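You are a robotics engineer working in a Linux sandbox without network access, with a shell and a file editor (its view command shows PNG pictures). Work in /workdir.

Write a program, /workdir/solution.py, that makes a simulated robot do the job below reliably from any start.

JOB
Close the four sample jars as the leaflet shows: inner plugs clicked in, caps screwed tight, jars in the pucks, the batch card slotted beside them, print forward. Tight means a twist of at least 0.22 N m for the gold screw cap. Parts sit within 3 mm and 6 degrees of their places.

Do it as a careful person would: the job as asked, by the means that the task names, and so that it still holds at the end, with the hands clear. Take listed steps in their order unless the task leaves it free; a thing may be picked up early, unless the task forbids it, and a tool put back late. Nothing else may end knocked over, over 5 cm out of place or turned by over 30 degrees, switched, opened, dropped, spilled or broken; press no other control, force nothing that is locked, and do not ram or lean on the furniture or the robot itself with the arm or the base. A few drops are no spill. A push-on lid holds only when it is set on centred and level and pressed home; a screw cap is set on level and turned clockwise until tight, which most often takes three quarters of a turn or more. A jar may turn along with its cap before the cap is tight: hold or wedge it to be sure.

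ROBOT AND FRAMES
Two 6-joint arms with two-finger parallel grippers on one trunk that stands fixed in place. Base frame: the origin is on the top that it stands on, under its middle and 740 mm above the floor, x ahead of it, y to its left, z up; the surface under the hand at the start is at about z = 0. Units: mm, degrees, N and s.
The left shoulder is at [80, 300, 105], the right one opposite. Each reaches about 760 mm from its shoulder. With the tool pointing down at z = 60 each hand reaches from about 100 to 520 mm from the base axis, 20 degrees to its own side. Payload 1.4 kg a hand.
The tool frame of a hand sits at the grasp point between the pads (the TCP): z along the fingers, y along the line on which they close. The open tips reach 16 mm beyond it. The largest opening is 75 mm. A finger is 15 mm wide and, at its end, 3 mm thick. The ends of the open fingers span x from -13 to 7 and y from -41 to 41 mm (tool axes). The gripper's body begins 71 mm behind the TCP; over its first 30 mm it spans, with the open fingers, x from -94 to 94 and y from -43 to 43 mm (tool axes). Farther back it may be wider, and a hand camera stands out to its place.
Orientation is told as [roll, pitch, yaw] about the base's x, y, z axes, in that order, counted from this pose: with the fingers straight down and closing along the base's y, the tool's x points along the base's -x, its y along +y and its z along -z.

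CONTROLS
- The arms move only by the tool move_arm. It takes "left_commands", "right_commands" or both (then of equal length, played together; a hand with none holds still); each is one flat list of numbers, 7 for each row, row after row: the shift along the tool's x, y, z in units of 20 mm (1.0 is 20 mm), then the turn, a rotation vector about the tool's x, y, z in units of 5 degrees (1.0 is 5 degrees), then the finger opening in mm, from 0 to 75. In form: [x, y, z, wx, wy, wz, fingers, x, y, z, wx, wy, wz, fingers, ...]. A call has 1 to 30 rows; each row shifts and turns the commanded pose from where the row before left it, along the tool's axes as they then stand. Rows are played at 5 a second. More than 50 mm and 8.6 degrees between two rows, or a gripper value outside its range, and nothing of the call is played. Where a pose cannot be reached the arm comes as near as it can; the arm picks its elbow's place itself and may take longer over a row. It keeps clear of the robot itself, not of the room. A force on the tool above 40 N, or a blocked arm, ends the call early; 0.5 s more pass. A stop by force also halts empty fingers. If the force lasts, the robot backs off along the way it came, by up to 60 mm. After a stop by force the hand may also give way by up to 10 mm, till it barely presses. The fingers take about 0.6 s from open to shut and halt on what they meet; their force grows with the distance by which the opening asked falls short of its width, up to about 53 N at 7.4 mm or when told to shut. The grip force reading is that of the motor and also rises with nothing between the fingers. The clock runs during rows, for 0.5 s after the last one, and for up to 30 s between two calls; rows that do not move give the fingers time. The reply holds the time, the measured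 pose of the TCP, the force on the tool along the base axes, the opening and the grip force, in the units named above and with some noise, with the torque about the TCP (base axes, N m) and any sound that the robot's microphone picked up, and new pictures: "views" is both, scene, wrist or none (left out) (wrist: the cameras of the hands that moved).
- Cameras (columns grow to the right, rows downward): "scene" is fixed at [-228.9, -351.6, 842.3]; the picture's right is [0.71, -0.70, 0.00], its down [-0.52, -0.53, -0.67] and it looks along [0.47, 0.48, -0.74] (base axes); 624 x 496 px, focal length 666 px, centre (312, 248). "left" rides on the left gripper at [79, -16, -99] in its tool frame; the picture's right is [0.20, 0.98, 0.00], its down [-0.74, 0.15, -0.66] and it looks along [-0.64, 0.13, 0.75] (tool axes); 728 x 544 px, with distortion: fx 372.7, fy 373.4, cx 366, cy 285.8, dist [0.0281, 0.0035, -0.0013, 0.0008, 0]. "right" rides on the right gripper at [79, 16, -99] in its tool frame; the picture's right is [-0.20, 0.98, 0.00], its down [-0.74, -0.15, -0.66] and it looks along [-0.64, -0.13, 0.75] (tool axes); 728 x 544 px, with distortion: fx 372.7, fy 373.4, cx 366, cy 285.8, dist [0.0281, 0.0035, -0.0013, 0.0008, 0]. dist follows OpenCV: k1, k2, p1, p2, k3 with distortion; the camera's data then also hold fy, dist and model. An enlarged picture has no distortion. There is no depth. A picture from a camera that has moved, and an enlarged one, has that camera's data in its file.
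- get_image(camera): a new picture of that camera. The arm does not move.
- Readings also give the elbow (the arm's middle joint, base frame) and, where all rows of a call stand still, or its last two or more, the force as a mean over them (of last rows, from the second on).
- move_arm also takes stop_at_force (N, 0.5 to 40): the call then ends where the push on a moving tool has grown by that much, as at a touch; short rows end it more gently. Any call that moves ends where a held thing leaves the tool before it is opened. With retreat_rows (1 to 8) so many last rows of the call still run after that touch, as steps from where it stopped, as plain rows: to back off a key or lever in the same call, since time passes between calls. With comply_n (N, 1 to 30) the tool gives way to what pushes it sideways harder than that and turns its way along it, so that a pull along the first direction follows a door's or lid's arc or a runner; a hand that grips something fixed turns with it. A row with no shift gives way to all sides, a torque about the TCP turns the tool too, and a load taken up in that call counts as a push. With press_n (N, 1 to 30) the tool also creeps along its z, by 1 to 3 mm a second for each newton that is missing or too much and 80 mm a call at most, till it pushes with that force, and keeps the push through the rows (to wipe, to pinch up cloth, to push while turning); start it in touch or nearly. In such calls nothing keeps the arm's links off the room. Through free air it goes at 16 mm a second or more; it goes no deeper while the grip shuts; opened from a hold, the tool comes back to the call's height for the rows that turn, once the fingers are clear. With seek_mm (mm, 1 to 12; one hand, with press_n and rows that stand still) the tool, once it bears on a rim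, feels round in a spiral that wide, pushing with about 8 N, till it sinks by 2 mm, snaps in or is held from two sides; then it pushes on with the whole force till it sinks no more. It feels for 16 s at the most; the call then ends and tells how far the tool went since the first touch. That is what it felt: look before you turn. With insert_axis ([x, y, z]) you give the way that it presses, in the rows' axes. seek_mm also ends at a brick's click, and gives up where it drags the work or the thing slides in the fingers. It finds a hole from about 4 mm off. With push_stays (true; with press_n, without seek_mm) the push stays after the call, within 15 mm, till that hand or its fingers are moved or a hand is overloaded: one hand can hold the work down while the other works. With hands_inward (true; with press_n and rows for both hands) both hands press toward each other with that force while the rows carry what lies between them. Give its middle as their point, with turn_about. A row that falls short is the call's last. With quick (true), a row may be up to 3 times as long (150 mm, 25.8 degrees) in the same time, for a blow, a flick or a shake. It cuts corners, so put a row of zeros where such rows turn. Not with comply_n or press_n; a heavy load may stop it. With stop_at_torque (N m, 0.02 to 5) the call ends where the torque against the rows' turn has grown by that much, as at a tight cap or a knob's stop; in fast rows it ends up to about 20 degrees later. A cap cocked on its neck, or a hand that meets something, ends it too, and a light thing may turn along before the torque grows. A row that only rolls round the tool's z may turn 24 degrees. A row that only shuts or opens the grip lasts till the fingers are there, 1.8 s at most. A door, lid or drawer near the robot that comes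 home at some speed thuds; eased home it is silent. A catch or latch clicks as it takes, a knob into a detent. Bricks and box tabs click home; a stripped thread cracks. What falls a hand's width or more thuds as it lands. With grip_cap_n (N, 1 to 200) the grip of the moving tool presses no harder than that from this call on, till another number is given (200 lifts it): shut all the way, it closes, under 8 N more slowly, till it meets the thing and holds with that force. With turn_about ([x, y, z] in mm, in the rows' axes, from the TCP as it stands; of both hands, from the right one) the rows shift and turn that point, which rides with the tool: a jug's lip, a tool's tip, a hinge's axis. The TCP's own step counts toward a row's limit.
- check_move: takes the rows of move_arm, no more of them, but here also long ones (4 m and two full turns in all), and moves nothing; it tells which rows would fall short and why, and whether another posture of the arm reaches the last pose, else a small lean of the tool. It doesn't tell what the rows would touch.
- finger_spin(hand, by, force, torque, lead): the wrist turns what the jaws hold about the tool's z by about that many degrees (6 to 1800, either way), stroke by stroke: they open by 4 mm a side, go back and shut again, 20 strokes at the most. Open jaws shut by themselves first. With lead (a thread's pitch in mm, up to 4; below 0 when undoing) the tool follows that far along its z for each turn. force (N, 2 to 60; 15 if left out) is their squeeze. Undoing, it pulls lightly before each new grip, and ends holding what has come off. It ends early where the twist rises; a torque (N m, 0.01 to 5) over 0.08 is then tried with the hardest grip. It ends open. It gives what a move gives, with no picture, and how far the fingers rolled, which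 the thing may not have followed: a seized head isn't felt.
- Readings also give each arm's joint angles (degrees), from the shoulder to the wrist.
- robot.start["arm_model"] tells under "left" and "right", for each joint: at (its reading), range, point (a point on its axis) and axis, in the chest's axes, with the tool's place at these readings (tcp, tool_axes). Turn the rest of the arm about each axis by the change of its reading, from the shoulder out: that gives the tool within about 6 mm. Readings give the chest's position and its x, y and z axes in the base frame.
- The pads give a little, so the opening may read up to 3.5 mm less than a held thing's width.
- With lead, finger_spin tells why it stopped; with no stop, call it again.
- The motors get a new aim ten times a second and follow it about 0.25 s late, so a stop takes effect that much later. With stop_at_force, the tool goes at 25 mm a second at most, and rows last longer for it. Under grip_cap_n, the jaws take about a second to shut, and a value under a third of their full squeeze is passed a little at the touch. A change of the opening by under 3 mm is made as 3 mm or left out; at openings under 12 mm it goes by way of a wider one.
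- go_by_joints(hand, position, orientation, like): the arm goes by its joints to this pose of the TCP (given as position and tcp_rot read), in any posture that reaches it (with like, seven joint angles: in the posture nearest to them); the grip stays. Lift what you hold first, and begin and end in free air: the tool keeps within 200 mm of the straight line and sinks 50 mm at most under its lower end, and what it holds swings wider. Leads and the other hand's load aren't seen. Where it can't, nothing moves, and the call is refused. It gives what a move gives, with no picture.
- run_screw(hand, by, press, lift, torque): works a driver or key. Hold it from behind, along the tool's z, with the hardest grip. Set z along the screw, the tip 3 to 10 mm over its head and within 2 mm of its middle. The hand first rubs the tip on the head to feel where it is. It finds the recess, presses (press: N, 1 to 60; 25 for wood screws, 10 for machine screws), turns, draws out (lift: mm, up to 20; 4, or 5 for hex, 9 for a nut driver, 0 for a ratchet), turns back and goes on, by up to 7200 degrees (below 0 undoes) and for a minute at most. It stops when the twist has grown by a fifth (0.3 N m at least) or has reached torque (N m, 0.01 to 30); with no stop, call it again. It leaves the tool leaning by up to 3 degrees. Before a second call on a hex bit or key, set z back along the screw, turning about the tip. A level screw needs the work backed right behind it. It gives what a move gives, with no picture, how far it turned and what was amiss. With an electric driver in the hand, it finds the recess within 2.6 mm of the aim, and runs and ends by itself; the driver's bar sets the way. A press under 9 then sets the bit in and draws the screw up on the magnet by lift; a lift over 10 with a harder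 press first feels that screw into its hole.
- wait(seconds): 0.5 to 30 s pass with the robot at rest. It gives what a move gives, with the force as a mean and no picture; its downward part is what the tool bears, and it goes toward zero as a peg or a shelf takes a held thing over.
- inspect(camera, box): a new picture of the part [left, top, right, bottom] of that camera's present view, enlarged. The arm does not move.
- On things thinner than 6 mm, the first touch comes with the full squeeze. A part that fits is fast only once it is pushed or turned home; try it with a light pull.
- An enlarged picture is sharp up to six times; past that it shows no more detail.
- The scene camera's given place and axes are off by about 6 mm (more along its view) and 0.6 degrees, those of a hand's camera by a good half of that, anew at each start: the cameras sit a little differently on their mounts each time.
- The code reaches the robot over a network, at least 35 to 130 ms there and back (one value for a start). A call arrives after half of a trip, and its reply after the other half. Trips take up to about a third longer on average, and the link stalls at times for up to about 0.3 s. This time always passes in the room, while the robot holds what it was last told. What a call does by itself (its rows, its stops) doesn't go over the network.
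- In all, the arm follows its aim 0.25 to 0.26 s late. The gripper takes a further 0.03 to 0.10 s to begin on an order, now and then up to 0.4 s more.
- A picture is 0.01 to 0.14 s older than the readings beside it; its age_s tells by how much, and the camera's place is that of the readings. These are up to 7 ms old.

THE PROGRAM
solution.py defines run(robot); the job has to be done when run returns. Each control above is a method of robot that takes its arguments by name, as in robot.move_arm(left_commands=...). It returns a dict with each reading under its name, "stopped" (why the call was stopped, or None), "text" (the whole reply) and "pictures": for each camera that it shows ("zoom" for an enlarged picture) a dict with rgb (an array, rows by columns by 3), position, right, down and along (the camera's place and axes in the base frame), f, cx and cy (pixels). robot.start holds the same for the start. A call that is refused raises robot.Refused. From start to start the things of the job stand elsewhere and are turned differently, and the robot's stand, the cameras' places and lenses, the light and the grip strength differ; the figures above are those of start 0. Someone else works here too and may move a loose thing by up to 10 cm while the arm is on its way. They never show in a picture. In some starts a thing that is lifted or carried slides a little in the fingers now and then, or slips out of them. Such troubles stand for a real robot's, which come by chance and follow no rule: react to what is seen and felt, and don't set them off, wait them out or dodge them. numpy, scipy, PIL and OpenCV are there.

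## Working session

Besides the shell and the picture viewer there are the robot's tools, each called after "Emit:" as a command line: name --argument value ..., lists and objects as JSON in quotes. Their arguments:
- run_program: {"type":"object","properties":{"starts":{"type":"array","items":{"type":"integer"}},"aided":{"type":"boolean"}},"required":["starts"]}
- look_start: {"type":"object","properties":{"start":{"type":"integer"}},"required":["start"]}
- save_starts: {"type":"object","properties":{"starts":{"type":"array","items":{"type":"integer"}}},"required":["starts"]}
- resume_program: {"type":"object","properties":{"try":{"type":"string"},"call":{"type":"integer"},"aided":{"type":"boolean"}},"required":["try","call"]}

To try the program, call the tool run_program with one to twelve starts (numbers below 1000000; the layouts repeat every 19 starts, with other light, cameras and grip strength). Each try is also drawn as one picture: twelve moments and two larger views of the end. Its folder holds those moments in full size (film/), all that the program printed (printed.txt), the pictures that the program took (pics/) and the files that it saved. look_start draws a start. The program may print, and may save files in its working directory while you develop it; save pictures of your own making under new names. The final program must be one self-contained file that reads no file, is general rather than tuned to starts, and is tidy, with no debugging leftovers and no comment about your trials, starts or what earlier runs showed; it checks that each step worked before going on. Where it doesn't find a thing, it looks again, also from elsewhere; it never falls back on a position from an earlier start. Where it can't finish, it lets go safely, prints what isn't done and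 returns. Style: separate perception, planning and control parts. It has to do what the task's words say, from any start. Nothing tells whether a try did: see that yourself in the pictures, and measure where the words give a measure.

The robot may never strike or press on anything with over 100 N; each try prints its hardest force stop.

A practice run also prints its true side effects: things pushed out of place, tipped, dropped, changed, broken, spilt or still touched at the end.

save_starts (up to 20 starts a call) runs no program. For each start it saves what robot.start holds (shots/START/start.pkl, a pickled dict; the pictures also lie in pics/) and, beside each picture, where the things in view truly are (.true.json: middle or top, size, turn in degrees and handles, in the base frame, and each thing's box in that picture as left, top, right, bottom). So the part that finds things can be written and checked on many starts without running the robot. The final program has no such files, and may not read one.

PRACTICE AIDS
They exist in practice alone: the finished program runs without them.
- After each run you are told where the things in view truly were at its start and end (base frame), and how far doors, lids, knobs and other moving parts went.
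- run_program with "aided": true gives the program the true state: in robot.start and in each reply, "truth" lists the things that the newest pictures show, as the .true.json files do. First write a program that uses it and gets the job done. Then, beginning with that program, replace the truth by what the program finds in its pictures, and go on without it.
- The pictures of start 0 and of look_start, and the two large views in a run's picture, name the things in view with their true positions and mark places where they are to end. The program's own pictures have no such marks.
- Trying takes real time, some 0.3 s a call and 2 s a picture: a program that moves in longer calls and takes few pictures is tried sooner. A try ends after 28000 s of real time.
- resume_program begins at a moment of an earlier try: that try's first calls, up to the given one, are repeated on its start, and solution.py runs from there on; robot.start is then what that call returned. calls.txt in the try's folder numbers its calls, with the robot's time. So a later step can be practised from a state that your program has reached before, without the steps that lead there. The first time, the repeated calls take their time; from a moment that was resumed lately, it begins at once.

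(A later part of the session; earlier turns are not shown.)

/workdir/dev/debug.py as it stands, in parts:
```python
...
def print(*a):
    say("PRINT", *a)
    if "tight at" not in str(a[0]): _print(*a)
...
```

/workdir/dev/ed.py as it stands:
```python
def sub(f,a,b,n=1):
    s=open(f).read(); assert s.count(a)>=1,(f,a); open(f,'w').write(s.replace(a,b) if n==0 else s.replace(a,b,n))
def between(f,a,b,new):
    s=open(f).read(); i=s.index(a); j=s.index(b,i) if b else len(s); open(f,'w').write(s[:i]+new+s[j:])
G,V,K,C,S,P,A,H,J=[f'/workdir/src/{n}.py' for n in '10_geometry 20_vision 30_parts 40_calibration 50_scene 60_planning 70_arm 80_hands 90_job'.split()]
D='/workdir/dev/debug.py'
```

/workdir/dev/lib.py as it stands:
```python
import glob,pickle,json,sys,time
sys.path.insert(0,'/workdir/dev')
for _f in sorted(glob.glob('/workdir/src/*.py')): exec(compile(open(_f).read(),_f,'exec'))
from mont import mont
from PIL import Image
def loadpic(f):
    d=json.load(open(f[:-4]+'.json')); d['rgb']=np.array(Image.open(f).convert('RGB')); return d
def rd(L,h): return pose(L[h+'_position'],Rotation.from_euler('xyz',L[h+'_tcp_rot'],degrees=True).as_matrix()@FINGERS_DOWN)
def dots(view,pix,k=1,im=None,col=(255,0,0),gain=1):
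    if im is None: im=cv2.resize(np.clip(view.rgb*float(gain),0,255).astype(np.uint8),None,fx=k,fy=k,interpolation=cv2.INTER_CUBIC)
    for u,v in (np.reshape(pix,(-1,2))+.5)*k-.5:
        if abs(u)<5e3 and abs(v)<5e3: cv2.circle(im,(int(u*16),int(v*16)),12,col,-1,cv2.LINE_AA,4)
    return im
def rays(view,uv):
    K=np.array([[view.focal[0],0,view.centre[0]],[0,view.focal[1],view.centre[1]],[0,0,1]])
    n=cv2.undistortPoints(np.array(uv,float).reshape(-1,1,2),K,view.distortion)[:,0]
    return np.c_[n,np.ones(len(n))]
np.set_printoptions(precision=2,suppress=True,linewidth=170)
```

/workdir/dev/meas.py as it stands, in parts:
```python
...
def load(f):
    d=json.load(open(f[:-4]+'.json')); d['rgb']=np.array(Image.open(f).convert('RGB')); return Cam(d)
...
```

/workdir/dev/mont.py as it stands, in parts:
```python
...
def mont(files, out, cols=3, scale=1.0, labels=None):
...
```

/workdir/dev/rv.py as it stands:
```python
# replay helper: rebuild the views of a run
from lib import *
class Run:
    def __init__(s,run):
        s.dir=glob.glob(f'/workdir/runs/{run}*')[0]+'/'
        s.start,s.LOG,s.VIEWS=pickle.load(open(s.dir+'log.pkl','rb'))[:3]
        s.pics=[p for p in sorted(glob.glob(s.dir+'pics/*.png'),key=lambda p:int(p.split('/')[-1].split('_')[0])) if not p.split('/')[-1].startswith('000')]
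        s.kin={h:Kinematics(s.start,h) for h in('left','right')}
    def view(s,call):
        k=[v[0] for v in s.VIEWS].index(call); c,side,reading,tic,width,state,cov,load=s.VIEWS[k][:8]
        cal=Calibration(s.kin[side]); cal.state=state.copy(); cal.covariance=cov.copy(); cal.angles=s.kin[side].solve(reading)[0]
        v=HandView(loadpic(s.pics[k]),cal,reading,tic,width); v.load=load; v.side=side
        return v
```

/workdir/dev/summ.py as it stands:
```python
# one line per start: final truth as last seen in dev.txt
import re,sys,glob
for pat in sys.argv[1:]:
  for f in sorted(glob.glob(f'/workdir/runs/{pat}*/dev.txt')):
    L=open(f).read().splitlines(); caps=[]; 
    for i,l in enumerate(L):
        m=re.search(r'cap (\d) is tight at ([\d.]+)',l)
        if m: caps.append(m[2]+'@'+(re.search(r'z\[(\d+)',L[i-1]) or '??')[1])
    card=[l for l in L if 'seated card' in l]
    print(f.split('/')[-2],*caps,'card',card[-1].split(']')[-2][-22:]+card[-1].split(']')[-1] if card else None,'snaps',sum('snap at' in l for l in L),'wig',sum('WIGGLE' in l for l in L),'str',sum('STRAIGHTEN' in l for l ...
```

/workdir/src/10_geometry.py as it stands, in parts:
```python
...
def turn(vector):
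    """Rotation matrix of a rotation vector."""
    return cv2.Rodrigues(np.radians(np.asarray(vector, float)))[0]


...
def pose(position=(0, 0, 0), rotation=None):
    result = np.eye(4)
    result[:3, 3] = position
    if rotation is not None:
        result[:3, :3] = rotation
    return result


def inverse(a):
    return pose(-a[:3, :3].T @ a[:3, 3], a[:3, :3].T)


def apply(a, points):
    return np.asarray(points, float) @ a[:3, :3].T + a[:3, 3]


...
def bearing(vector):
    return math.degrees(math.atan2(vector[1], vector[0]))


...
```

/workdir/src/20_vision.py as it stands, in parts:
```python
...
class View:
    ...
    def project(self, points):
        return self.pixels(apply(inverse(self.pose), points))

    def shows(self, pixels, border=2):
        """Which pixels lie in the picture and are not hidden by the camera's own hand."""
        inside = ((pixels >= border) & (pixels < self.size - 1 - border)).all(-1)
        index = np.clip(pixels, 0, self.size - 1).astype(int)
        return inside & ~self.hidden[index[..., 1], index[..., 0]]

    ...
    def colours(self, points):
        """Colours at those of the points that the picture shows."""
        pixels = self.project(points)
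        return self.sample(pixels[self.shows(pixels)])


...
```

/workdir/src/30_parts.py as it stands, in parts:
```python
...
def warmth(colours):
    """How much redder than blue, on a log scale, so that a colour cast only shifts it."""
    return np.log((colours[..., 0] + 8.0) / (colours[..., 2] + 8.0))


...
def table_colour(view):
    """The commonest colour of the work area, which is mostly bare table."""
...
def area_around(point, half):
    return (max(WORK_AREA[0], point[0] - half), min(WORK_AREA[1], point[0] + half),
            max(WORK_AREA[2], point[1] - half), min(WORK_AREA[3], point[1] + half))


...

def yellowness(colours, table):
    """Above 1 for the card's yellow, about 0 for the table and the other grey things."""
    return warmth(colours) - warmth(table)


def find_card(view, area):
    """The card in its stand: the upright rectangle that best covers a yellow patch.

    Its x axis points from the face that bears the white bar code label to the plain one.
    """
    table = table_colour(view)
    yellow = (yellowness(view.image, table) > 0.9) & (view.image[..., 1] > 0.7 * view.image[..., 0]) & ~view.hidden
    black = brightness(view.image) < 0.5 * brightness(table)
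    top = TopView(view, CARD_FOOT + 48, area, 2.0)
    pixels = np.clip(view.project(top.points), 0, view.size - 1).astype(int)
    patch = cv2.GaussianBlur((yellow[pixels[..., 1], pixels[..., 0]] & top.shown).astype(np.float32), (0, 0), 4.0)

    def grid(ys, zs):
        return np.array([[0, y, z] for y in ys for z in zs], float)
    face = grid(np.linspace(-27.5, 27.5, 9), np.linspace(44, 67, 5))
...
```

Emit:
run_program --starts '[53,55,57,58,60,61,62,63,64,65,67,68]' --aided true

```text
start 53: the program ran to its end; ended at 1051 s after 688 calls; force stops 0; side effects: none; picture: runs/043_start53/film.png
truly, at the start (base frame, mm): sample jar middle [245.0, 99.0, 21.0], turned -82.0 degrees; sample jar middle [308.0, 0.0, 21.0], turned 57.0 degrees; sample jar middle [169.0, 66.0, 21.0], turned -171.0 degrees; sample jar middle [285.0, -91.0, 21.0], turned -68.0 degrees; batch card middle [481.0, -341.0, 47.0], turned -74.0 degrees; white inner plug middle [253.0, 308.0, 24.0], turned -89.0 degrees; gold screw cap middle [178.0, -104.0, 11.0], turned -68.0 degrees; gold screw cap middle [265.0, -375.0, 11.0], turned -152.0 degrees; white inner plug middle [319.0, 309.0, 24.0], turned -89.0 degrees; gold screw cap middle [280.0, -182.0, 11.0], turned -67.0 degrees; white inner plug middle [320.0, 243.0, 24.0], turned -89.0 degrees; gold screw cap middle [378.0, -315.0, 11.0], turned -92.0 degrees; card stand middle [481.0, -341.0, 14.0], turned -74.0 degrees; plug board middle [287.0, 276.0, 10.0], turned -89.0 degrees; leaflet middle [617.0, 83.0, 133.0], turned -80.0 degrees; red tote middle [700.0, 520.0, 45.0], turned -86.0 degrees
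truly, at the end (base frame, mm): sample jar middle [420.0, 166.0, 51.0], turned 126.0 degrees; sample jar middle [420.0, -85.0, 51.0], turned -84.0 degrees; sample jar middle [421.0, 82.0, 51.0], turned 29.0 degrees; sample jar middle [420.0, -1.0, 51.0], turned 171.0 degrees; batch card middle [420.0, -172.0, 47.0], turned -90.0 degrees; gold screw cap middle [420.0, 166.0, 68.0], turned -73.0 degrees; gold screw cap middle [420.0, -85.0, 68.0], turned -114.0 degrees; white inner plug middle [420.0, -1.0, 70.0], turned 81.0 degrees; gold screw cap middle [421.0, 82.0, 68.0], turned -75.0 degrees; white inner plug middle [420.0, -85.0, 70.0], turned 81.0 degrees; gold screw cap middle [420.0, -1.0, 68.0], turned -78.0 degrees; plug board middle [287.0, 276.0, 10.0], turned -89.0 degrees; card stand middle [480.0, -341.0, 14.0], turned -74.0 degrees
the jar of puck 1: a jar was no longer where it had been seen

start 55: the program ran to its end; ended at 904 s after 614 calls; force stops 0; side effects: none; picture: runs/043_start55/film.png
truly, at the start (base frame, mm): sample jar middle [164.0, 140.0, 21.0], turned -168.0 degrees; sample jar middle [290.0, 93.0, 21.0], turned -80.0 degrees; sample jar middle [123.0, 49.0, 21.0], turned 178.0 degrees; sample jar middle [304.0, 11.0, 21.0], turned 19.0 degrees; batch card middle [459.0, -244.0, 47.0], turned -112.0 degrees; white inner plug middle [217.0, 322.0, 24.0], turned -80.0 degrees; gold screw cap middle [214.0, -149.0, 11.0], turned -141.0 degrees; gold screw cap middle [104.0, -108.0, 11.0], turned 108.0 degrees; white inner plug middle [282.0, 334.0, 24.0], turned -80.0 degrees; gold screw cap middle [341.0, -107.0, 11.0], turned 100.0 degrees; white inner plug middle [294.0, 269.0, 24.0], turned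 -80.0 degrees; gold screw cap middle [336.0, -193.0, 11.0], turned -78.0 degrees; card stand middle [459.0, -244.0, 14.0], turned -112.0 degrees; plug board middle [256.0, 295.0, 10.0], turned -80.0 degrees; leaflet middle [661.0, 45.0, 133.0], turned -85.0 degrees
truly, at the end (base frame, mm): sample jar middle [419.0, 99.0, 51.0], turned 52.0 degrees; sample jar middle [421.0, 182.0, 51.0], turned 126.0 degrees; sample jar middle [420.0, 15.0, 51.0], turned -132.0 degrees; batch card middle [420.0, -71.0, 47.0], turned -90.0 degrees; gold screw cap middle [419.0, 266.0, 68.0], turned -119.0 degrees; gold screw cap middle [419.0, 99.0, 68.0], turned 149.0 degrees; gold screw cap middle [421.0, 182.0, 68.0], turned 109.0 degrees; gold screw cap middle [420.0, 15.0, 68.0], turned -85.0 degrees; plug board middle [256.0, 295.0, 10.0], turned -80.0 degrees; card stand middle [459.0, -243.0, 14.0], turned -112.0 degrees
the jar of puck 3: a jar was no longer where it had been seen

start 57: the program ran to its end; ended at 947 s after 661 calls; force stops 0; side effects: none; picture: runs/043_start57/film.png
truly, at the start (base frame, mm): sample jar middle [252.0, 96.0, 21.0], turned 75.0 degrees; sample jar middle [336.0, 122.0, 21.0], turned -65.0 degrees; sample jar middle [164.0, 10.0, 21.0], turned 106.0 degrees; sample jar middle [281.0, -8.0, 21.0], turned -142.0 degrees; batch card middle [479.0, -231.0, 47.0], turned -121.0 degrees; white inner plug middle [252.0, 378.0, 24.0], turned -96.0 degrees; gold screw cap middle [120.0, -80.0, 11.0], turned 8.0 degrees; white inner plug middle [244.0, 312.0, 24.0], turned -96.0 degrees; gold screw cap middle [196.0, -183.0, 11.0], turned -4.0 degrees; white inner plug middle [317.0, 370.0, 24.0], turned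 -96.0 degrees; gold screw cap middle [353.0, -156.0, 11.0], turned -110.0 degrees; white inner plug middle [310.0, 305.0, 24.0], turned -96.0 degrees; gold screw cap middle [384.0, -259.0, 11.0], turned 74.0 degrees; card stand middle [479.0, -231.0, 14.0], turned -121.0 degrees; plug board middle [281.0, 341.0, 10.0], turned -96.0 degrees; leaflet middle [628.0, 124.0, 133.0], turned -95.0 degrees
truly, at the end (base frame, mm): sample jar middle [421.0, 182.0, 51.0], turned -114.0 degrees; sample jar middle [420.0, 15.0, 51.0], turned 126.0 degrees; sample jar middle [420.0, 266.0, 51.0], turned -23.0 degrees; sample jar middle [419.0, 98.0, 51.0], turned 50.0 degrees; batch card middle [420.0, -72.0, 47.0], turned -90.0 degrees; gold screw cap middle [420.0, 266.0, 68.0], turned 55.0 degrees; gold screw cap middle [420.0, 15.0, 68.0], turned -64.0 degrees; gold screw cap middle [421.0, 182.0, 68.0], turned -93.0 degrees; gold screw cap middle [419.0, 98.0, 68.0], turned 71.0 degrees; plug board middle [281.0, 341.0, 10.0], turned -96.0 degrees; card stand middle [479.0, -231.0, 14.0], turned -121.0 degrees

start 58: the program ran to its end; ended at 989 s after 664 calls; force stops 0; side effects: none; picture: runs/043_start58/film.png
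truly, at the start (base frame, mm): sample jar middle [251.0, 345.0, 21.0], turned 159.0 degrees; sample jar middle [338.0, 294.0, 21.0], turned -155.0 degrees; sample jar middle [239.0, 227.0, 21.0], turned 94.0 degrees; sample jar middle [326.0, 185.0, 21.0], turned -49.0 degrees; batch card middle [495.0, -6.0, 47.0], turned -113.0 degrees; white inner plug middle [205.0, 538.0, 24.0], turned -67.0 degrees; gold screw cap middle [137.0, 192.0, 11.0], turned -159.0 degrees; white inner plug middle [231.0, 478.0, 24.0], turned -67.0 degrees; gold screw cap middle [135.0, -6.0, 11.0], turned 26.0 degrees; white inner plug middle [266.0, 564.0, 24.0], turned -67.0 degrees; gold screw cap middle [237.0, 78.0, 11.0], turned -146.0 degrees; white inner plug middle [292.0, 503.0, 24.0], turned -67.0 degrees; gold screw cap middle [352.0, 27.0, 11.0], turned -136.0 degrees; leaflet middle [662.0, 338.0, 133.0], turned -96.0 degrees; plug board middle [248.0, 521.0, 10.0], turned -67.0 degrees; card stand middle [495.0, -6.0, 14.0], turned -113.0 degrees
truly, at the end (base frame, mm): sample jar middle [420.0, 299.0, 51.0], turned -79.0 degrees; sample jar middle [419.0, 466.0, 51.0], turned 109.0 degrees; sample jar middle [419.0, 214.0, 51.0], turned -92.0 degrees; sample jar middle [420.0, 382.0, 51.0], turned -129.0 degrees; batch card middle [420.0, 128.0, 47.0], turned -90.0 degrees; gold screw cap middle [419.0, 214.0, 68.0], turned 169.0 degrees; gold screw cap middle [420.0, 382.0, 68.0], turned 57.0 degrees; gold screw cap middle [419.0, 466.0, 68.0], turned -101.0 degrees; gold screw cap middle [420.0, 299.0, 68.0], turned -137.0 degrees; plug board middle [248.0, 521.0, 10.0], turned -67.0 degrees

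start 60: the program ran to its end; ended at 1097 s after 683 calls; force stops 0; side effects: none; picture: runs/043_start60/film.png
truly, at the start (base frame, mm): sample jar middle [204.0, 78.0, 21.0], turned -122.0 degrees; sample jar middle [308.0, 48.0, 21.0], turned -64.0 degrees; sample jar middle [178.0, -29.0, 21.0], turned 123.0 degrees; sample jar middle [273.0, -57.0, 21.0], turned -34.0 degrees; batch card middle [426.0, -315.0, 47.0], turned -83.0 degrees; white inner plug middle [271.0, 302.0, 24.0], turned -121.0 degrees; gold screw cap middle [229.0, -149.0, 11.0], turned 49.0 degrees; white inner plug middle [237.0, 246.0, 24.0], turned -121.0 degrees; gold screw cap middle [161.0, -254.0, 11.0], turned -75.0 degrees; white inner plug middle [327.0, 268.0, 24.0], turned -121.0 degrees; gold screw cap middle [319.0, -149.0, 11.0], turned -81.0 degrees; white inner plug middle [293.0, 212.0, 24.0], turned -121.0 degrees; gold screw cap middle [294.0, -266.0, 11.0], turned -129.0 degrees; card stand middle [426.0, -315.0, 14.0], turned -83.0 degrees; plug board middle [282.0, 257.0, 10.0], turned -121.0 degrees; leaflet middle [640.0, -58.0, 133.0], turned -105.0 degrees
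truly, at the end (base frame, mm): sample jar middle [421.0, 167.0, 51.0], turned 96.0 degrees; sample jar middle [420.0, -86.0, 51.0], turned 156.0 degrees; sample jar middle [421.0, 82.0, 51.0], turned -28.0 degrees; sample jar middle [420.0, -2.0, 51.0], turned -180.0 degrees; batch card middle [420.0, -171.0, 47.0], turned -90.0 degrees; white inner plug middle [420.0, -86.0, 70.0], turned 33.0 degrees; gold screw cap middle [421.0, 167.0, 68.0], turned 42.0 degrees; gold screw cap middle [420.0, -86.0, 68.0], turned -48.0 degrees; white inner plug middle [420.0, -2.0, 70.0], turned 56.0 degrees; gold screw cap middle [421.0, 82.0, 68.0], turned -82.0 degrees; gold screw cap middle [420.0, -2.0, 68.0], turned -127.0 degrees; plug board middle [282.0, 257.0, 10.0], turned -121.0 degrees; card stand middle [426.0, -315.0, 14.0], turned -83.0 degrees
the jar of puck 2: a jar was no longer where it had been seen
the cap of puck 4: the right arm could not reach a pose

start 61: the program ran to its end; ended at 981 s after 639 calls; force stops 0; side effects: none; picture: runs/043_start61/film.png
truly, at the start (base frame, mm): sample jar middle [255.0, -38.0, 21.0], turned -21.0 degrees; sample jar middle [337.0, 15.0, 21.0], turned 82.0 degrees; sample jar middle [219.0, 68.0, 21.0], turned 94.0 degrees; sample jar middle [342.0, -109.0, 21.0], turned -12.0 degrees; batch card middle [475.0, -299.0, 47.0], turned -67.0 degrees; white inner plug middle [231.0, 263.0, 24.0], turned -97.0 degrees; gold screw cap middle [181.0, -172.0, 11.0], turned 94.0 degrees; white inner plug middle [222.0, 198.0, 24.0], turned -97.0 degrees; gold screw cap middle [197.0, -296.0, 11.0], turned -152.0 degrees; white inner plug middle [296.0, 255.0, 24.0], turned -97.0 degrees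; gold screw cap middle [296.0, -205.0, 11.0], turned -89.0 degrees; white inner plug middle [288.0, 190.0, 24.0], turned -97.0 degrees; gold screw cap middle [372.0, -314.0, 11.0], turned -20.0 degrees; card stand middle [475.0, -299.0, 14.0], turned -67.0 degrees; plug board middle [259.0, 226.0, 10.0], turned -97.0 degrees; leaflet middle [625.0, 128.0, 133.0], turned -72.0 degrees
truly, at the end (base frame, mm): sample jar middle [419.0, 83.0, 51.0], turned -151.0 degrees; sample jar middle [419.0, -86.0, 51.0], turned -18.0 degrees; sample jar middle [421.0, 167.0, 51.0], turned -50.0 degrees; sample jar middle [419.0, -2.0, 51.0], turned -110.0 degrees; batch card middle [420.0, -173.0, 47.0], turned -90.0 degrees; gold screw cap middle [419.0, -2.0, 68.0], turned 87.0 degrees; white inner plug middle [419.0, -86.0, 70.0], turned 71.0 degrees; gold screw cap middle [419.0, -86.0, 68.0], turned -133.0 degrees; white inner plug middle [419.0, -2.0, 70.0], turned 84.0 degrees; gold screw cap middle [421.0, 167.0, 68.0], turned -73.0 degrees; gold screw cap middle [419.0, 83.0, 68.0], turned 5.0 degrees; plug board middle [259.0, 226.0, 10.0], turned -97.0 degrees; card stand middle [475.0, -299.0, 14.0], turned -67.0 degrees

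start 62: the program ran to its end; ended at 895 s after 650 calls; force stops 0; side effects: none; picture: runs/043_start62/film.png
truly, at the start (base frame, mm): sample jar middle [201.0, 360.0, 21.0], turned -113.0 degrees; sample jar middle [342.0, 305.0, 21.0], turned 46.0 degrees; sample jar middle [224.0, 206.0, 21.0], turned -101.0 degrees; sample jar middle [301.0, 146.0, 21.0], turned 1.0 degrees; batch card middle [500.0, -28.0, 47.0], turned -115.0 degrees; white inner plug middle [224.0, 517.0, 24.0], turned -82.0 degrees; gold screw cap middle [216.0, 55.0, 11.0], turned 166.0 degrees; white inner plug middle [234.0, 452.0, 24.0], turned -82.0 degrees; gold screw cap middle [222.0, -83.0, 11.0], turned -132.0 degrees; white inner plug middle [290.0, 526.0, 24.0], turned -82.0 degrees; gold screw cap middle [330.0, 38.0, 11.0], turned -89.0 degrees; white inner plug middle [299.0, 461.0, 24.0], turned -82.0 degrees; gold screw cap middle [314.0, -104.0, 11.0], turned 172.0 degrees; leaflet middle [659.0, 280.0, 133.0], turned -110.0 degrees; plug board middle [262.0, 489.0, 10.0], turned -82.0 degrees; card stand middle [500.0, -28.0, 14.0], turned -115.0 degrees
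truly, at the end (base frame, mm): sample jar middle [421.0, 249.0, 51.0], turned -29.0 degrees; sample jar middle [421.0, 165.0, 51.0], turned -178.0 degrees; sample jar middle [421.0, 333.0, 51.0], turned 66.0 degrees; sample jar middle [420.0, 417.0, 51.0], turned -74.0 degrees; batch card middle [420.0, 79.0, 47.0], turned -90.0 degrees; gold screw cap middle [420.0, 417.0, 68.0], turned -155.0 degrees; gold screw cap middle [421.0, 249.0, 68.0], turned -125.0 degrees; gold screw cap middle [421.0, 333.0, 68.0], turned -128.0 degrees; gold screw cap middle [421.0, 165.0, 68.0], turned 158.0 degrees; plug board middle [262.0, 489.0, 10.0], turned -82.0 degrees
the jar of puck 2: a jar was no longer where it had been seen

start 63: the program ran to its end; ended at 860 s after 619 calls; force stops 0; side effects: none; picture: runs/043_start63/film.png
truly, at the start (base frame, mm): sample jar middle [197.0, 430.0, 21.0], turned -33.0 degrees; sample jar middle [347.0, 325.0, 21.0], turned 60.0 degrees; sample jar middle [167.0, 280.0, 21.0], turned -165.0 degrees; sample jar middle [302.0, 211.0, 21.0], turned -10.0 degrees; batch card middle [429.0, -45.0, 47.0], turned -80.0 degrees; white inner plug middle [297.0, 617.0, 24.0], turned -110.0 degrees; gold screw cap middle [123.0, 176.0, 11.0], turned 46.0 degrees; white inner plug middle [275.0, 554.0, 24.0], turned -110.0 degrees; white inner plug middle [360.0, 594.0, 24.0], turned -110.0 degrees; gold screw cap middle [229.0, 133.0, 11.0], turned -86.0 degrees; white inner plug middle [337.0, 532.0, 24.0], turned -110.0 degrees; gold screw cap middle [312.0, 20.0, 11.0], turned -120.0 degrees; leaflet middle [640.0, 380.0, 133.0], turned -96.0 degrees; card stand middle [429.0, -45.0, 14.0], turned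 -80.0 degrees; plug board middle [316.0, 575.0, 10.0], turned -110.0 degrees
truly, at the end (base frame, mm): sample jar middle [420.0, 383.0, 51.0], turned 177.0 degrees; sample jar middle [420.0, 299.0, 51.0], turned -51.0 degrees; sample jar middle [421.0, 215.0, 51.0], turned -64.0 degrees; sample jar middle [420.0, 466.0, 51.0], turned -84.0 degrees; batch card middle [421.0, 127.0, 47.0], turned -90.0 degrees; gold screw cap middle [421.0, 215.0, 68.0], turned 22.0 degrees; gold screw cap middle [420.0, 383.0, 68.0], turned -82.0 degrees; gold screw cap middle [420.0, 466.0, 68.0], turned -46.0 degrees; gold screw cap middle [420.0, 299.0, 68.0], turned -117.0 degrees; plug board middle [316.0, 575.0, 10.0], turned -110.0 degrees

start 64: the program ran to its end; ended at 851 s after 607 calls; force stops 0; side effects: none; picture: runs/043_start64/film.png
truly, at the start (base frame, mm): sample jar middle [259.0, 249.0, 21.0], turned -90.0 degrees; sample jar middle [338.0, 312.0, 21.0], turned -58.0 degrees; sample jar middle [207.0, 338.0, 21.0], turned 15.0 degrees; sample jar middle [333.0, 142.0, 21.0], turned -53.0 degrees; batch card middle [437.0, -64.0, 47.0], turned -100.0 degrees; white inner plug middle [249.0, 530.0, 24.0], turned -88.0 degrees; gold screw cap middle [106.0, 86.0, 11.0], turned -99.0 degrees; white inner plug middle [252.0, 464.0, 24.0], turned -88.0 degrees; gold screw cap middle [203.0, 49.0, 11.0], turned -43.0 degrees; white inner plug middle [315.0, 532.0, 24.0], turned -88.0 degrees; gold screw cap middle [310.0, 51.0, 11.0], turned -90.0 degrees; white inner plug middle [317.0, 466.0, 24.0], turned -88.0 degrees; plug board middle [283.0, 498.0, 10.0], turned -88.0 degrees; card stand middle [437.0, -64.0,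 14.0], turned -100.0 degrees; leaflet middle [661.0, 231.0, 133.0], turned -84.0 degrees
truly, at the end (base frame, mm): sample jar middle [419.0, 332.0, 51.0], turned 80.0 degrees; sample jar middle [419.0, 416.0, 51.0], turned -160.0 degrees; sample jar middle [420.0, 165.0, 51.0], turned 133.0 degrees; sample jar middle [421.0, 249.0, 51.0], turned 105.0 degrees; batch card middle [420.0, 79.0, 47.0], turned -90.0 degrees; gold screw cap middle [419.0, 332.0, 68.0], turned -94.0 degrees; gold screw cap middle [419.0, 416.0, 68.0], turned 8.0 degrees; gold screw cap middle [421.0, 249.0, 68.0], turned -97.0 degrees; gold screw cap middle [420.0, 165.0, 68.0], turned 116.0 degrees; plug board middle [283.0, 498.0, 10.0], turned -88.0 degrees

start 65: the program ran to its end; ended at 2221 s after 1434 calls; force stops 0; side effects: none; picture: runs/043_start65/film.png
truly, at the start (base frame, mm): sample jar middle [121.0, 81.0, 21.0], turned -60.0 degrees; sample jar middle [240.0, 110.0, 21.0], turned -93.0 degrees; sample jar middle [112.0, -8.0, 21.0], turned -103.0 degrees; sample jar middle [226.0, -71.0, 21.0], turned 3.0 degrees; batch card middle [384.0, -273.0, 47.0], turned -69.0 degrees; white inner plug middle [200.0, 343.0, 24.0], turned -103.0 degrees; gold screw cap middle [75.0, -136.0, 11.0], turned -92.0 degrees; white inner plug middle [185.0, 279.0, 24.0], turned -103.0 degrees; gold screw cap middle [151.0, -327.0, 11.0], turned 88.0 degrees; white inner plug middle [264.0, 329.0, 24.0], turned -103.0 degrees; gold screw cap middle [228.0, -165.0, 11.0], turned -88.0 degrees; white inner plug middle [250.0, 264.0, 24.0], turned -103.0 degrees; gold screw cap middle [237.0, -312.0, 11.0], turned 169.0 degrees; card stand middle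 [384.0, -273.0, 14.0], turned -69.0 degrees; plug board middle [225.0, 304.0, 10.0], turned -103.0 degrees; leaflet middle [570.0, 114.0, 133.0], turned -82.0 degrees
truly, at the end (base frame, mm): sample jar middle [371.0, 217.0, 51.0], turned 165.0 degrees; sample jar middle [371.0, 132.0, 51.0], turned 109.0 degrees; sample jar middle [370.0, -36.0, 51.0], turned 96.0 degrees; batch card middle [384.0, -273.0, 47.0], turned -69.0 degrees; gold screw cap middle [371.0, 132.0, 68.0], turned -130.0 degrees; gold screw cap middle [370.0, -36.0, 68.0], turned 23.0 degrees; gold screw cap middle [371.0, 217.0, 68.0], turned -62.0 degrees; plug board middle [225.0, 304.0, 10.0], turned -103.0 degrees; card stand middle [384.0, -273.0, 14.0], turned -69.0 degrees
the batch card: no loose card is to be seen
the batch card: no loose card is to be seen
the batch card: no loose card is to be seen
the batch card: no loose card is to be seen
the batch card: no loose card is to be seen
the batch card: no loose card is to be seen
Not done: the batch card (no loose card is to be seen)

start 67: the program ran to its end; ended at 943 s after 656 calls; force stops 0; side effects: none; picture: runs/043_start67/film.png
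truly, at the start (base frame, mm): sample jar middle [191.0, 123.0, 21.0], turned 95.0 degrees; sample jar middle [273.0, 122.0, 21.0], turned 90.0 degrees; sample jar middle [152.0, 19.0, 21.0], turned 18.0 degrees; sample jar middle [328.0, 0.0, 21.0], turned 158.0 degrees; batch card middle [434.0, -208.0, 47.0], turned -64.0 degrees; white inner plug middle [259.0, 414.0, 24.0], turned -106.0 degrees; gold screw cap middle [187.0, -81.0, 11.0], turned -13.0 degrees; white inner plug middle [241.0, 351.0, 24.0], turned -106.0 degrees; gold screw cap middle [190.0, -241.0, 11.0], turned -179.0 degrees; white inner plug middle [322.0, 396.0, 24.0], turned -106.0 degrees; white inner plug middle [304.0, 333.0, 24.0], turned -106.0 degrees; gold screw cap middle [320.0, -239.0, 11.0], turned -46.0 degrees; card stand middle [434.0, -208.0, 14.0], turned -64.0 degrees; plug board middle [282.0, 374.0, 10.0], turned -106.0 degrees; leaflet middle [636.0, 56.0, 133.0], turned -83.0 degrees
truly, at the end (base frame, mm): sample jar middle [421.0, 98.0, 51.0], turned -61.0 degrees; sample jar middle [420.0, 267.0, 51.0], turned -55.0 degrees; sample jar middle [419.0, 182.0, 51.0], turned -120.0 degrees; sample jar middle [419.0, 14.0, 51.0], turned -25.0 degrees; batch card middle [420.0, -71.0, 47.0], turned -90.0 degrees; gold screw cap middle [420.0, 267.0, 68.0], turned 25.0 degrees; gold screw cap middle [419.0, 14.0, 68.0], turned -149.0 degrees; gold screw cap middle [419.0, 182.0, 68.0], turned -89.0 degrees; gold screw cap middle [421.0, 98.0, 68.0], turned -41.0 degrees; plug board middle [282.0, 374.0, 10.0], turned -106.0 degrees; card stand middle [434.0, -208.0, 14.0], turned -64.0 degrees

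start 68: the program ran to its end; ended at 965 s after 632 calls; force stops 0; side effects: none; picture: runs/043_start68/film.png
truly, at the start (base frame, mm): sample jar middle [216.0, 39.0, 21.0], turned -74.0 degrees; sample jar middle [326.0, 70.0, 21.0], turned 159.0 degrees; sample jar middle [209.0, -69.0, 21.0], turned -154.0 degrees; sample jar middle [307.0, -28.0, 21.0], turned 45.0 degrees; batch card middle [453.0, -309.0, 47.0], turned -126.0 degrees; white inner plug middle [268.0, 308.0, 24.0], turned -92.0 degrees; gold screw cap middle [251.0, -208.0, 11.0], turned 78.0 degrees; white inner plug middle [266.0, 242.0, 24.0], turned -92.0 degrees; gold screw cap middle [249.0, -378.0, 11.0], turned -13.0 degrees; white inner plug middle [334.0, 306.0, 24.0], turned -92.0 degrees; gold screw cap middle [313.0, -110.0, 11.0], turned -93.0 degrees; white inner plug middle [332.0, 240.0, 24.0], turned -92.0 degrees; gold screw cap middle [348.0, -290.0, 11.0], turned 20.0 degrees; card stand middle [453.0, -309.0, 14.0], turned -126.0 degrees; plug board middle [300.0, 274.0, 10.0], turned -92.0 degrees; leaflet middle [668.0, -60.0, 133.0], turned -88.0 degrees
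truly, at the end (base frame, mm): sample jar middle [420.0, -86.0, 51.0], turned 48.0 degrees; sample jar middle [420.0, 82.0, 51.0], turned 77.0 degrees; sample jar middle [419.0, -2.0, 51.0], turned -79.0 degrees; batch card middle [420.0, -172.0, 47.0], turned -90.0 degrees; gold screw cap middle [419.0, -2.0, 68.0], turned 83.0 degrees; gold screw cap middle [420.0, -86.0, 68.0], turned 39.0 degrees; white inner plug middle [420.0, -86.0, 70.0], turned 81.0 degrees; gold screw cap middle [420.0, 82.0, 68.0], turned 36.0 degrees; plug board middle [300.0, 274.0, 10.0], turned -92.0 degrees; card stand middle [453.0, -309.0, 14.0], turned -126.0 degrees
```

```bash
cd /workdir && python3 dev/summ.py 043; python3 dev/yaws.py 043
```

```text
043_start53 0.31@58 0.35@58 0.29@58 0.31@58 card z[12.0, 82.0t0y-90 snaps 4 wig 1 str 0 rec 1
043_start55 0.33@58 0.45@58 0.43@58 0.40@58 card z[12.0, 82.0t0y-90 snaps 4 wig 0 str 0 rec 1
043_start57 0.34@58 0.31@58 0.30@58 0.30@58 card z[12.0, 82.0t0y-90 snaps 4 wig 1 str 0 rec 0
043_start58 0.34@58 0.34@58 0.39@58 0.31@58 card z[12.0, 82.0t0y-90 snaps 4 wig 0 str 0 rec 0
043_start60 0.32@58 0.37@58 0.40@58 0.36@58 card z[12.0, 82.0t0y-90 snaps 4 wig 1 str 0 rec 2
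043_start61 0.34@58 0.35@58 0.36@58 0.37@58 card z[12.0, 82.0t0y-90 snaps 4 wig 0 str 0 rec 0
043_start62 0.29@58 0.32@58 0.29@58 0.30@58 card z[12.0, 82.0t0y-90 snaps 4 wig 2 str 0 rec 1
043_start63 0.41@58 0.37@58 0.32@58 0.42@58 card z[12.0, 82.0t2y-90 snaps 4 wig 0 str 0 rec 0
043_start64 0.37@58 0.38@58 0.35@58 0.38@58 card z[12.0, 82.0t0y-90 snaps 4 wig 1 str 0 rec 0
043_start65 0.35@58 0.40@58 0.34@58 0.29@58 card None snaps 4 wig 0 str 0 rec 6
043_start67 0.39@58 0.38@58 0.33@58 0.30@58 card z[12.0, 82.0t0y-90 snaps 4 wig 1 str 0 rec 0
043_start68 0.43@58 0.40@58 0.40@58 0.36@58 card z[12.0, 82.0t0y-90 snaps 4 wig 1 str 0 rec 0
47 low grip 16
043_start65 2.1 11.0 ['0.3', '-0.', '2.8'] -0.1, 0.6, -0.9 11 0
1.15 1.6 4 down z 3.3 lat 0.8 Fz 0.8 spins [1, 1, 0, 0]
1.6 2.1 2 down z 2.6 lat 0.6 Fz 1.6 spins [1, 1]
2.1 2.7 21 down z 2.1 lat 0.6 Fz 1.2 spins [11, 2, 2, 2, 1, 1, 1, 1, 0, 0, 0, 0]
2.7 5 20 down z 1.8 lat 0.6 Fz 0.6 spins [2, 1, 1, 1, 0, 0, 0, 0, 0, 0, 0, 0]
```

```bash
cd /workdir && cp -r src src_old5 2>/dev/null; grep -B6 -A6 "could not reach" runs/043_start60/dev.txt | cut -c1-220; cd dev; cat > t1.py <<'EOF'
from rv import *
R=Run('043_start65')
SN=pickle.load(open(R.dir+'log.pkl','rb'))[3]; s=SN[min(SN)][1]
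rack=s['rack']; off=rack[:3,3]-[370.5,90.5,0]; print('rack',rack[:2,3],bearing(rack[:3,0]))
card=rack@pose([384-370.5,-273-90.5,12],turn([0,0,21]))
ims=[];labs=[]
for v in R.VIEWS[:26]:
    V=R.view(v[0]); p=V.project(apply(card,[[0,0,45]]))[0]
    if V.shows(p[None])[0]:
        f=find_card(V,area_around(V.pose[:3,3],450.)); eye=apply(inverse(card),V.pose[:3,3])
        print(v[0],v[1],p,'eye',eye,len(f)); ims.append(V.rgb); labs.append(str(v[0]))
mont(ims[:6],'/workdir/v/a.png',3,0.7,labs)
EOF
python3 t1.py
```

```text
[897 #551] PLAN right cap [ 130.4 -244.8    0. ] -> [401.3 -94.4  57.5] merit 3.1 lean 12 grip [-3.5  0.  22.9] heading -60 
[903 #553]   confirm cap True 0.90/123 R0.90/45 [ 130.6 -243.7    0. ] moved [0.1 1.1 0. ] T[161, -254]z[0.0, 21.0]t0y-75
[905 #555]   confirm cap True 0.83/113 r0.00/0 [ 129.5 -244.2    0. ] moved [-1.  -0.4  0. ] T[161, -254]z[0.0, 21.0]t0y-75
[910 #559]   grip w 55.1 34.8
[910 #559]   tips at 4.7
[911 #560]    * right hand out of reach, approached as far as the arm can: row 2 (row 2: the arm would meet the robot's body; short by 7.0 mm and 0.0 degrees)
[911 #560] PRINT the cap of puck 4: the right arm could not reach a pose
[911 #560]   RECOVER
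[916 #563]   held 0.83/133 [ 0.8  0.3  0.1 -0.2 -0.1 -0. ] R0.76/126 w 55.1 at [ 252.5 -140.8   35.6] t0 
[917 #565]   held 0.89/144 [-0.  0. -0.  0. -0.  0.] r0.65/61 w 55.1 at [ 250.6 -140.7   22.8] t0 
[921 #568]   down [ 1.  -0.   0.1 -0.   0.1  0.3] [0.1, -0.6, 2.1]
[925 #572] PLAN right cap [ 250. -140.    0.] -> [401.3 -94.4  57.5] merit 12.7 lean 19 grip [-4.9  0.  23. ] heading 0 
[928 #574]   confirm cap True 0.90/122 R0.85/224 [ 250.  -139.4    0. ] moved [-0.   0.6  0. ] T[273, -142]z[0.0, 21.0]t0y-13
rack [374.45  88.62] 2.1255442847054002
13 left [289.9  294.23] eye [-74.59 517.61 282.72] 0
41 right [249.5  145.12] eye [-181.6   118.15  278.91] 0
50 right [ 77.13 309.92] eye [-226.39  166.2   233.87] 0
53 right [200.77 298.94] eye [-214.71  -10.87  233.97] 0
56 right [389.05 387.89] eye [-290.73  -49.1   233.96] 0
62 right [530.87  75.83] eye [-203.59   35.36  278.25] 0
72 left [134.83 256.02] eye [-31.08 529.84 282.41] 0
75 left [419.96 310.77] eye [-116.95  518.92  282.31] 0
```

View /workdir/v/a.png

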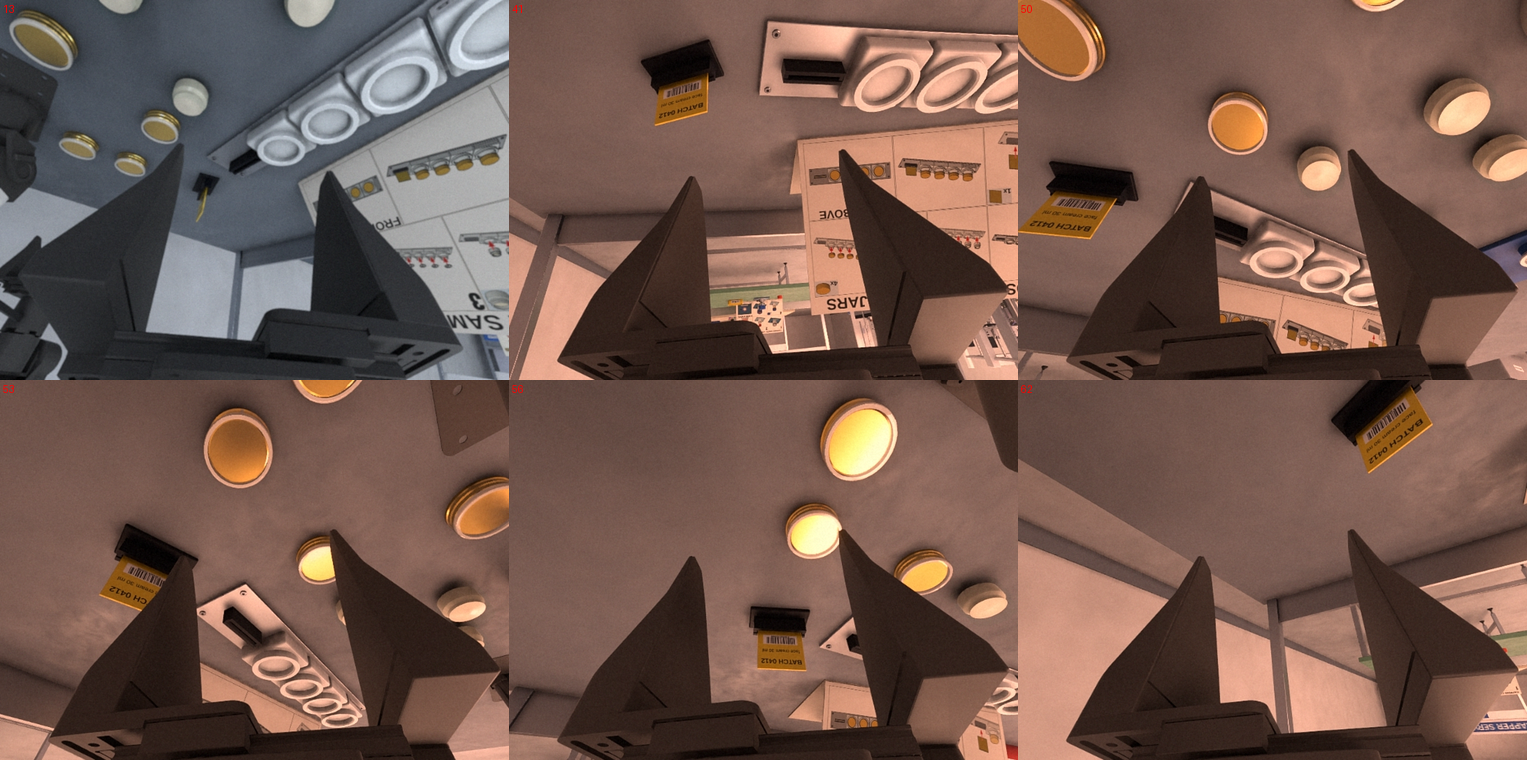

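```bash
cd /workdir/dev && cat > t_col.py <<'EOF'
from rv import *
import re,os
# colours of the card, and of the tables, over all full runs
for d in sorted(glob.glob('/workdir/runs/03[89]_*')+glob.glob('/workdir/runs/043_*')+glob.glob('/workdir/runs/028_*')):
    R=Run(d.split('/')[-1]); SN=pickle.load(open(R.dir+'log.pkl','rb'))[3]
    out={}
    cards=[t[1] for c,(w,s) in SN.items() for t in s['things'] if t[0]=='card']
    card=cards[-1] if cards else SN[min(SN)][1]['rack']@pose([384-370.5,-273-90.5,12],turn([0,0,21]))
    for v in R.VIEWS[:18]:
        if v[0]>min(SN): break
        V=R.view(v[0]); T=table_colour(V); o=out.setdefault(v[1],{'T':[],'C':[]}); o['T'].append(T)
        eye=apply(inverse(card),V.pose[:3,3])
        c=V.colours(apply(card,[[0,y,z] for y in range(-20,21,4) for z in range(40,62,4)]))
        c=c[yellowness(c,T)>0.5] if len(c) else c
        if len(c)>25 and abs(eye[0])>.3*np.linalg.norm(eye): m=np.median(c,0); o['C'].append((yellowness(m,T),np.log((m[1]+8)/(m[0]+8))-np.log((T[1]+8)/(T[0]+8))))
    print(d.split('/')[-1][:3]+d[-2:],' | '.join(f"{h[0]} T{np.median(o['T'],0).round().astype(int)} "+(f"y{min(c[0] for c in o['C']):.2f} g{min(c[1] for c in o['C']):.2f}" if o['C'] else '') for h,o in out.items()),flush=True)
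EOF
python3 t_col.py 2>&1 | awk '{printf "%s%s", $0, (NR%2? "   ||   ":"\n")}'
```

```text
02819 l T[ 92  97 104] y1.50 g-0.20 | r T[102 107 111] y1.44 g-0.19   ||   02820 l T[ 78  88 101] y1.40 g-0.20 | r T[110 122 138] y1.27 g-0.18
02822 l T[107 117 131] y1.16 g-0.16 | r T[107 114 124] y1.36 g-0.19   ||   02823 l T[102 115 126]  | r T[128 140 151] y1.21 g-0.20
02824 l T[ 99 106 113] y1.41 g-0.20 | r T[131 142 150]    ||   02826 l T[71 80 90] y1.46 g-0.21 | r T[114 130 147] 
02827 l T[82 89 94]  | r T[79 86 92] y1.32 g-0.20   ||   02828 l T[82 90 99] y0.86 g-0.17 | r T[88 93 97] y1.22 g-0.18
02829 l T[ 97 103 109]  | r T[114 122 125] y1.26 g-0.18   ||   02830 l T[105 117 133] y1.47 g-0.20 | r T[ 90 103 117] y1.35 g-0.20
02831 l T[ 87  96 103] y0.99 g-0.19 | r T[ 99 109 117] y1.33 g-0.20   ||   02832 l T[113 114 122] y1.40 g-0.18 | r T[120 131 142] y1.42 g-0.19
03833 l T[ 83  90 100] y1.44 g-0.21 | r T[84 91 99] y1.40 g-0.20   ||   03834 l T[88 90 96]  | r T[105 113 119] y1.31 g-0.19
03835 l T[117 125 135] y1.38 g-0.19 | r T[103 112 121] y1.41 g-0.20   ||   03836 l T[ 80  92 106] y1.45 g-0.19 | r T[123 134 157] y1.43 g-0.20
03837 l T[ 97 112 126] y1.37 g-0.19 | r T[118 136 150] y1.50 g-0.19   ||   03838 l T[109 121 140] y1.40 g-0.20 | r T[131 144 166] y1.40 g-0.19
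03840 l T[116 133 156]  | r T[ 85  95 109] y1.17 g-0.19   ||   03841 l T[ 95 100 106] y1.06 g-0.18 | r T[93 94 96] y1.36 g-0.18
03842 l T[103 109 114]  | r T[101 102 105] y1.28 g-0.19   ||   03844 l T[78 86 94] y1.24 g-0.21 | r T[122 127 133] 
03845 l T[ 92 111 130] y1.45 g-0.21 | r T[121 127 133]    ||   03847 l T[ 90 102 110]  | r T[101 108 114] y1.22 g-0.18
03939 l T[ 74  87 105] y1.49 g-0.21 | r T[ 83  99 118] y1.36 g-0.19   ||   03943 l T[ 81  90 101] y1.22 g-0.21 | r T[132 146 161] 
03946 l T[ 78  89 106]  | r T[ 82  92 105] y1.23 g-0.19   ||   03948 l T[78 84 87]  | r T[101 111 123] y1.26 g-0.19
03949 l T[ 95 101 106] y1.55 g-0.20 | r T[ 94 107 112] y1.39 g-0.20   ||   03950 l T[ 81  90 100] y0.96 g-0.19 | r T[ 99 110 125] y1.29 g-0.20
03951 l T[ 87 105 122] y1.38 g-0.20 | r T[115 127 141] y1.40 g-0.19   ||   03952 l T[ 79  89 105] y1.41 g-0.21 | r T[101 108 125] y1.36 g-0.20
03954 l T[130 145 158] y1.31 g-0.20 | r T[191 205 221] y1.32 g-0.20   ||   03956 l T[87 88 92] y1.44 g-0.21 | r T[114 119 126] y1.52 g-0.20
03959 l T[116 121 130] y0.76 g-0.15 | r T[111 123 132] y1.22 g-0.19   ||   03966 l T[ 75  88 101]  | r T[ 94 102 110] y1.20 g-0.17
04353 l T[120 126 141]  | r T[127 139 153] y1.29 g-0.19   ||   04355 l T[ 95 102 115] y1.37 g-0.21 | r T[117 127 142] y1.44 g-0.20
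04357 l T[108 120 134] y1.41 g-0.20 | r T[119 132 146] y1.38 g-0.20   ||   04358 l T[ 79  89 103] y1.53 g-0.21 | r T[100 109 123] y1.25 g-0.20
04360 l T[113 123 132] y1.03 g-0.17 | r T[ 97 107 118] y1.30 g-0.19   ||   04361 l T[125 130 133]  | r T[ 96  99 101] y1.25 g-0.19
04362 l T[ 99 104 113] y1.18 g-0.20 | r T[109 116 122]    ||   04363 l T[ 97  99 108] y1.26 g-0.20 | r T[135 135 141] 
04364 l T[69 73 80] y1.41 g-0.20 | r T[121 126 130]    ||   04365 l T[ 87  95 107]  | r T[128  95  85] y1.24 g-0.18
04367 l T[101 115 134]  | r T[114 121 134] y1.22 g-0.19   ||   04368 l T[129 138 144] y1.52 g-0.20 | r T[109 115 124] y1.38 g-0.19
```

```bash
cd /workdir/dev && cat > e1.py <<'EOF'
from ed import *
between(K,'def yellowness(colours, table):','def find_card','''def is_yellow(colours, table):
    """Which colours have far less blue than the grey table, but about as much green."""
    green = np.log((colours[..., 1] + 8.0) / (colours[..., 0] + 8.0) * (table[0] + 8.0) / (table[1] + 8.0))
    return (warmth(colours) - warmth(table) > 0.8) & (green > -0.45)


''')
sub(K,'''(yellowness(view.image, table) > 0.9) & (view.image[..., 1] > 0.7 * view.image[..., 0]) & ~view.hidden''','''is_yellow(view.image, table) & ~view.hidden''')
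EOF
python3 e1.py; python3 t1.py | tail -8
```

```text
13 left [289.9  294.23] eye [-74.59 517.61 282.72] 0
41 right [249.5  145.12] eye [-181.6   118.15  278.91] 1
50 right [ 77.13 309.92] eye [-226.39  166.2   233.87] 1
53 right [200.77 298.94] eye [-214.71  -10.87  233.97] 0
56 right [389.05 387.89] eye [-290.73  -49.1   233.96] 1
62 right [530.87  75.83] eye [-203.59   35.36  278.25] 1
72 left [134.83 256.02] eye [-31.08 529.84 282.41] 0
75 left [419.96 310.77] eye [-116.95  518.92  282.31] 0
```

Emit:
save_starts --starts '[100,101,102,103,104,105,106,107,108,109,110,111,112,113,114,115,116,117,118,119]'

```text
shots/100: start.pkl, pics/000_scene.true.json, pics/000_right.true.json, pics/000_left.true.json
shots/101: start.pkl, pics/000_scene.true.json, pics/000_right.true.json, pics/000_left.true.json
shots/102: start.pkl, pics/000_scene.true.json, pics/000_right.true.json, pics/000_left.true.json
shots/103: start.pkl, pics/000_scene.true.json, pics/000_right.true.json, pics/000_left.true.json
shots/104: start.pkl, pics/000_scene.true.json, pics/000_right.true.json, pics/000_left.true.json
shots/105: start.pkl, pics/000_scene.true.json, pics/000_right.true.json, pics/000_left.true.json
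shots/106: start.pkl, pics/000_scene.true.json, pics/000_right.true.json, pics/000_left.true.json
shots/107: start.pkl, pics/000_scene.true.json, pics/000_right.true.json, pics/000_left.true.json
shots/108: start.pkl, pics/000_scene.true.json, pics/000_right.true.json, pics/000_left.true.json
shots/109: start.pkl, pics/000_scene.true.json, pics/000_right.true.json, pics/000_left.true.json
shots/110: start.pkl, pics/000_scene.true.json, pics/000_right.true.json, pics/000_left.true.json
shots/111: start.pkl, pics/000_scene.true.json, pics/000_right.true.json, pics/000_left.true.json
shots/112: start.pkl, pics/000_scene.true.json, pics/000_right.true.json, pics/000_left.true.json
shots/113: start.pkl, pics/000_scene.true.json, pics/000_right.true.json, pics/000_left.true.json
shots/114: start.pkl, pics/000_scene.true.json, pics/000_right.true.json, pics/000_left.true.json
shots/115: start.pkl, pics/000_scene.true.json, pics/000_right.true.json, pics/000_left.true.json
shots/116: start.pkl, pics/000_scene.true.json, pics/000_right.true.json, pics/000_left.true.json
shots/117: start.pkl, pics/000_scene.true.json, pics/000_right.true.json, pics/000_left.true.json
shots/118: start.pkl, pics/000_scene.true.json, pics/000_right.true.json, pics/000_left.true.json
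shots/119: start.pkl, pics/000_scene.true.json, pics/000_right.true.json, pics/000_left.true.json
```

Emit:
save_starts --starts '[120,121,122,123,124,125,126,127,128,129,130,131,132,133,134,135,136,137,138,139]'

```text
shots/120: start.pkl, pics/000_scene.true.json, pics/000_right.true.json, pics/000_left.true.json
shots/121: start.pkl, pics/000_scene.true.json, pics/000_right.true.json, pics/000_left.true.json
shots/122: start.pkl, pics/000_scene.true.json, pics/000_right.true.json, pics/000_left.true.json
shots/123: start.pkl, pics/000_scene.true.json, pics/000_right.true.json, pics/000_left.true.json
shots/124: start.pkl, pics/000_scene.true.json, pics/000_right.true.json, pics/000_left.true.json
shots/125: start.pkl, pics/000_scene.true.json, pics/000_right.true.json, pics/000_left.true.json
shots/126: start.pkl, pics/000_scene.true.json, pics/000_right.true.json, pics/000_left.true.json
shots/127: start.pkl, pics/000_scene.true.json, pics/000_right.true.json, pics/000_left.true.json
shots/128: start.pkl, pics/000_scene.true.json, pics/000_right.true.json, pics/000_left.true.json
shots/129: start.pkl, pics/000_scene.true.json, pics/000_right.true.json, pics/000_left.true.json
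shots/130: start.pkl, pics/000_scene.true.json, pics/000_right.true.json, pics/000_left.true.json
shots/131: start.pkl, pics/000_scene.true.json, pics/000_right.true.json, pics/000_left.true.json
shots/132: start.pkl, pics/000_scene.true.json, pics/000_right.true.json, pics/000_left.true.json
shots/133: start.pkl, pics/000_scene.true.json, pics/000_right.true.json, pics/000_left.true.json
shots/134: start.pkl, pics/000_scene.true.json, pics/000_right.true.json, pics/000_left.true.json
shots/135: start.pkl, pics/000_scene.true.json, pics/000_right.true.json, pics/000_left.true.json
shots/136: start.pkl, pics/000_scene.true.json, pics/000_right.true.json, pics/000_left.true.json
shots/137: start.pkl, pics/000_scene.true.json, pics/000_right.true.json, pics/000_left.true.json
shots/138: start.pkl, pics/000_scene.true.json, pics/000_right.true.json, pics/000_left.true.json
shots/139: start.pkl, pics/000_scene.true.json, pics/000_right.true.json, pics/000_left.true.json
```

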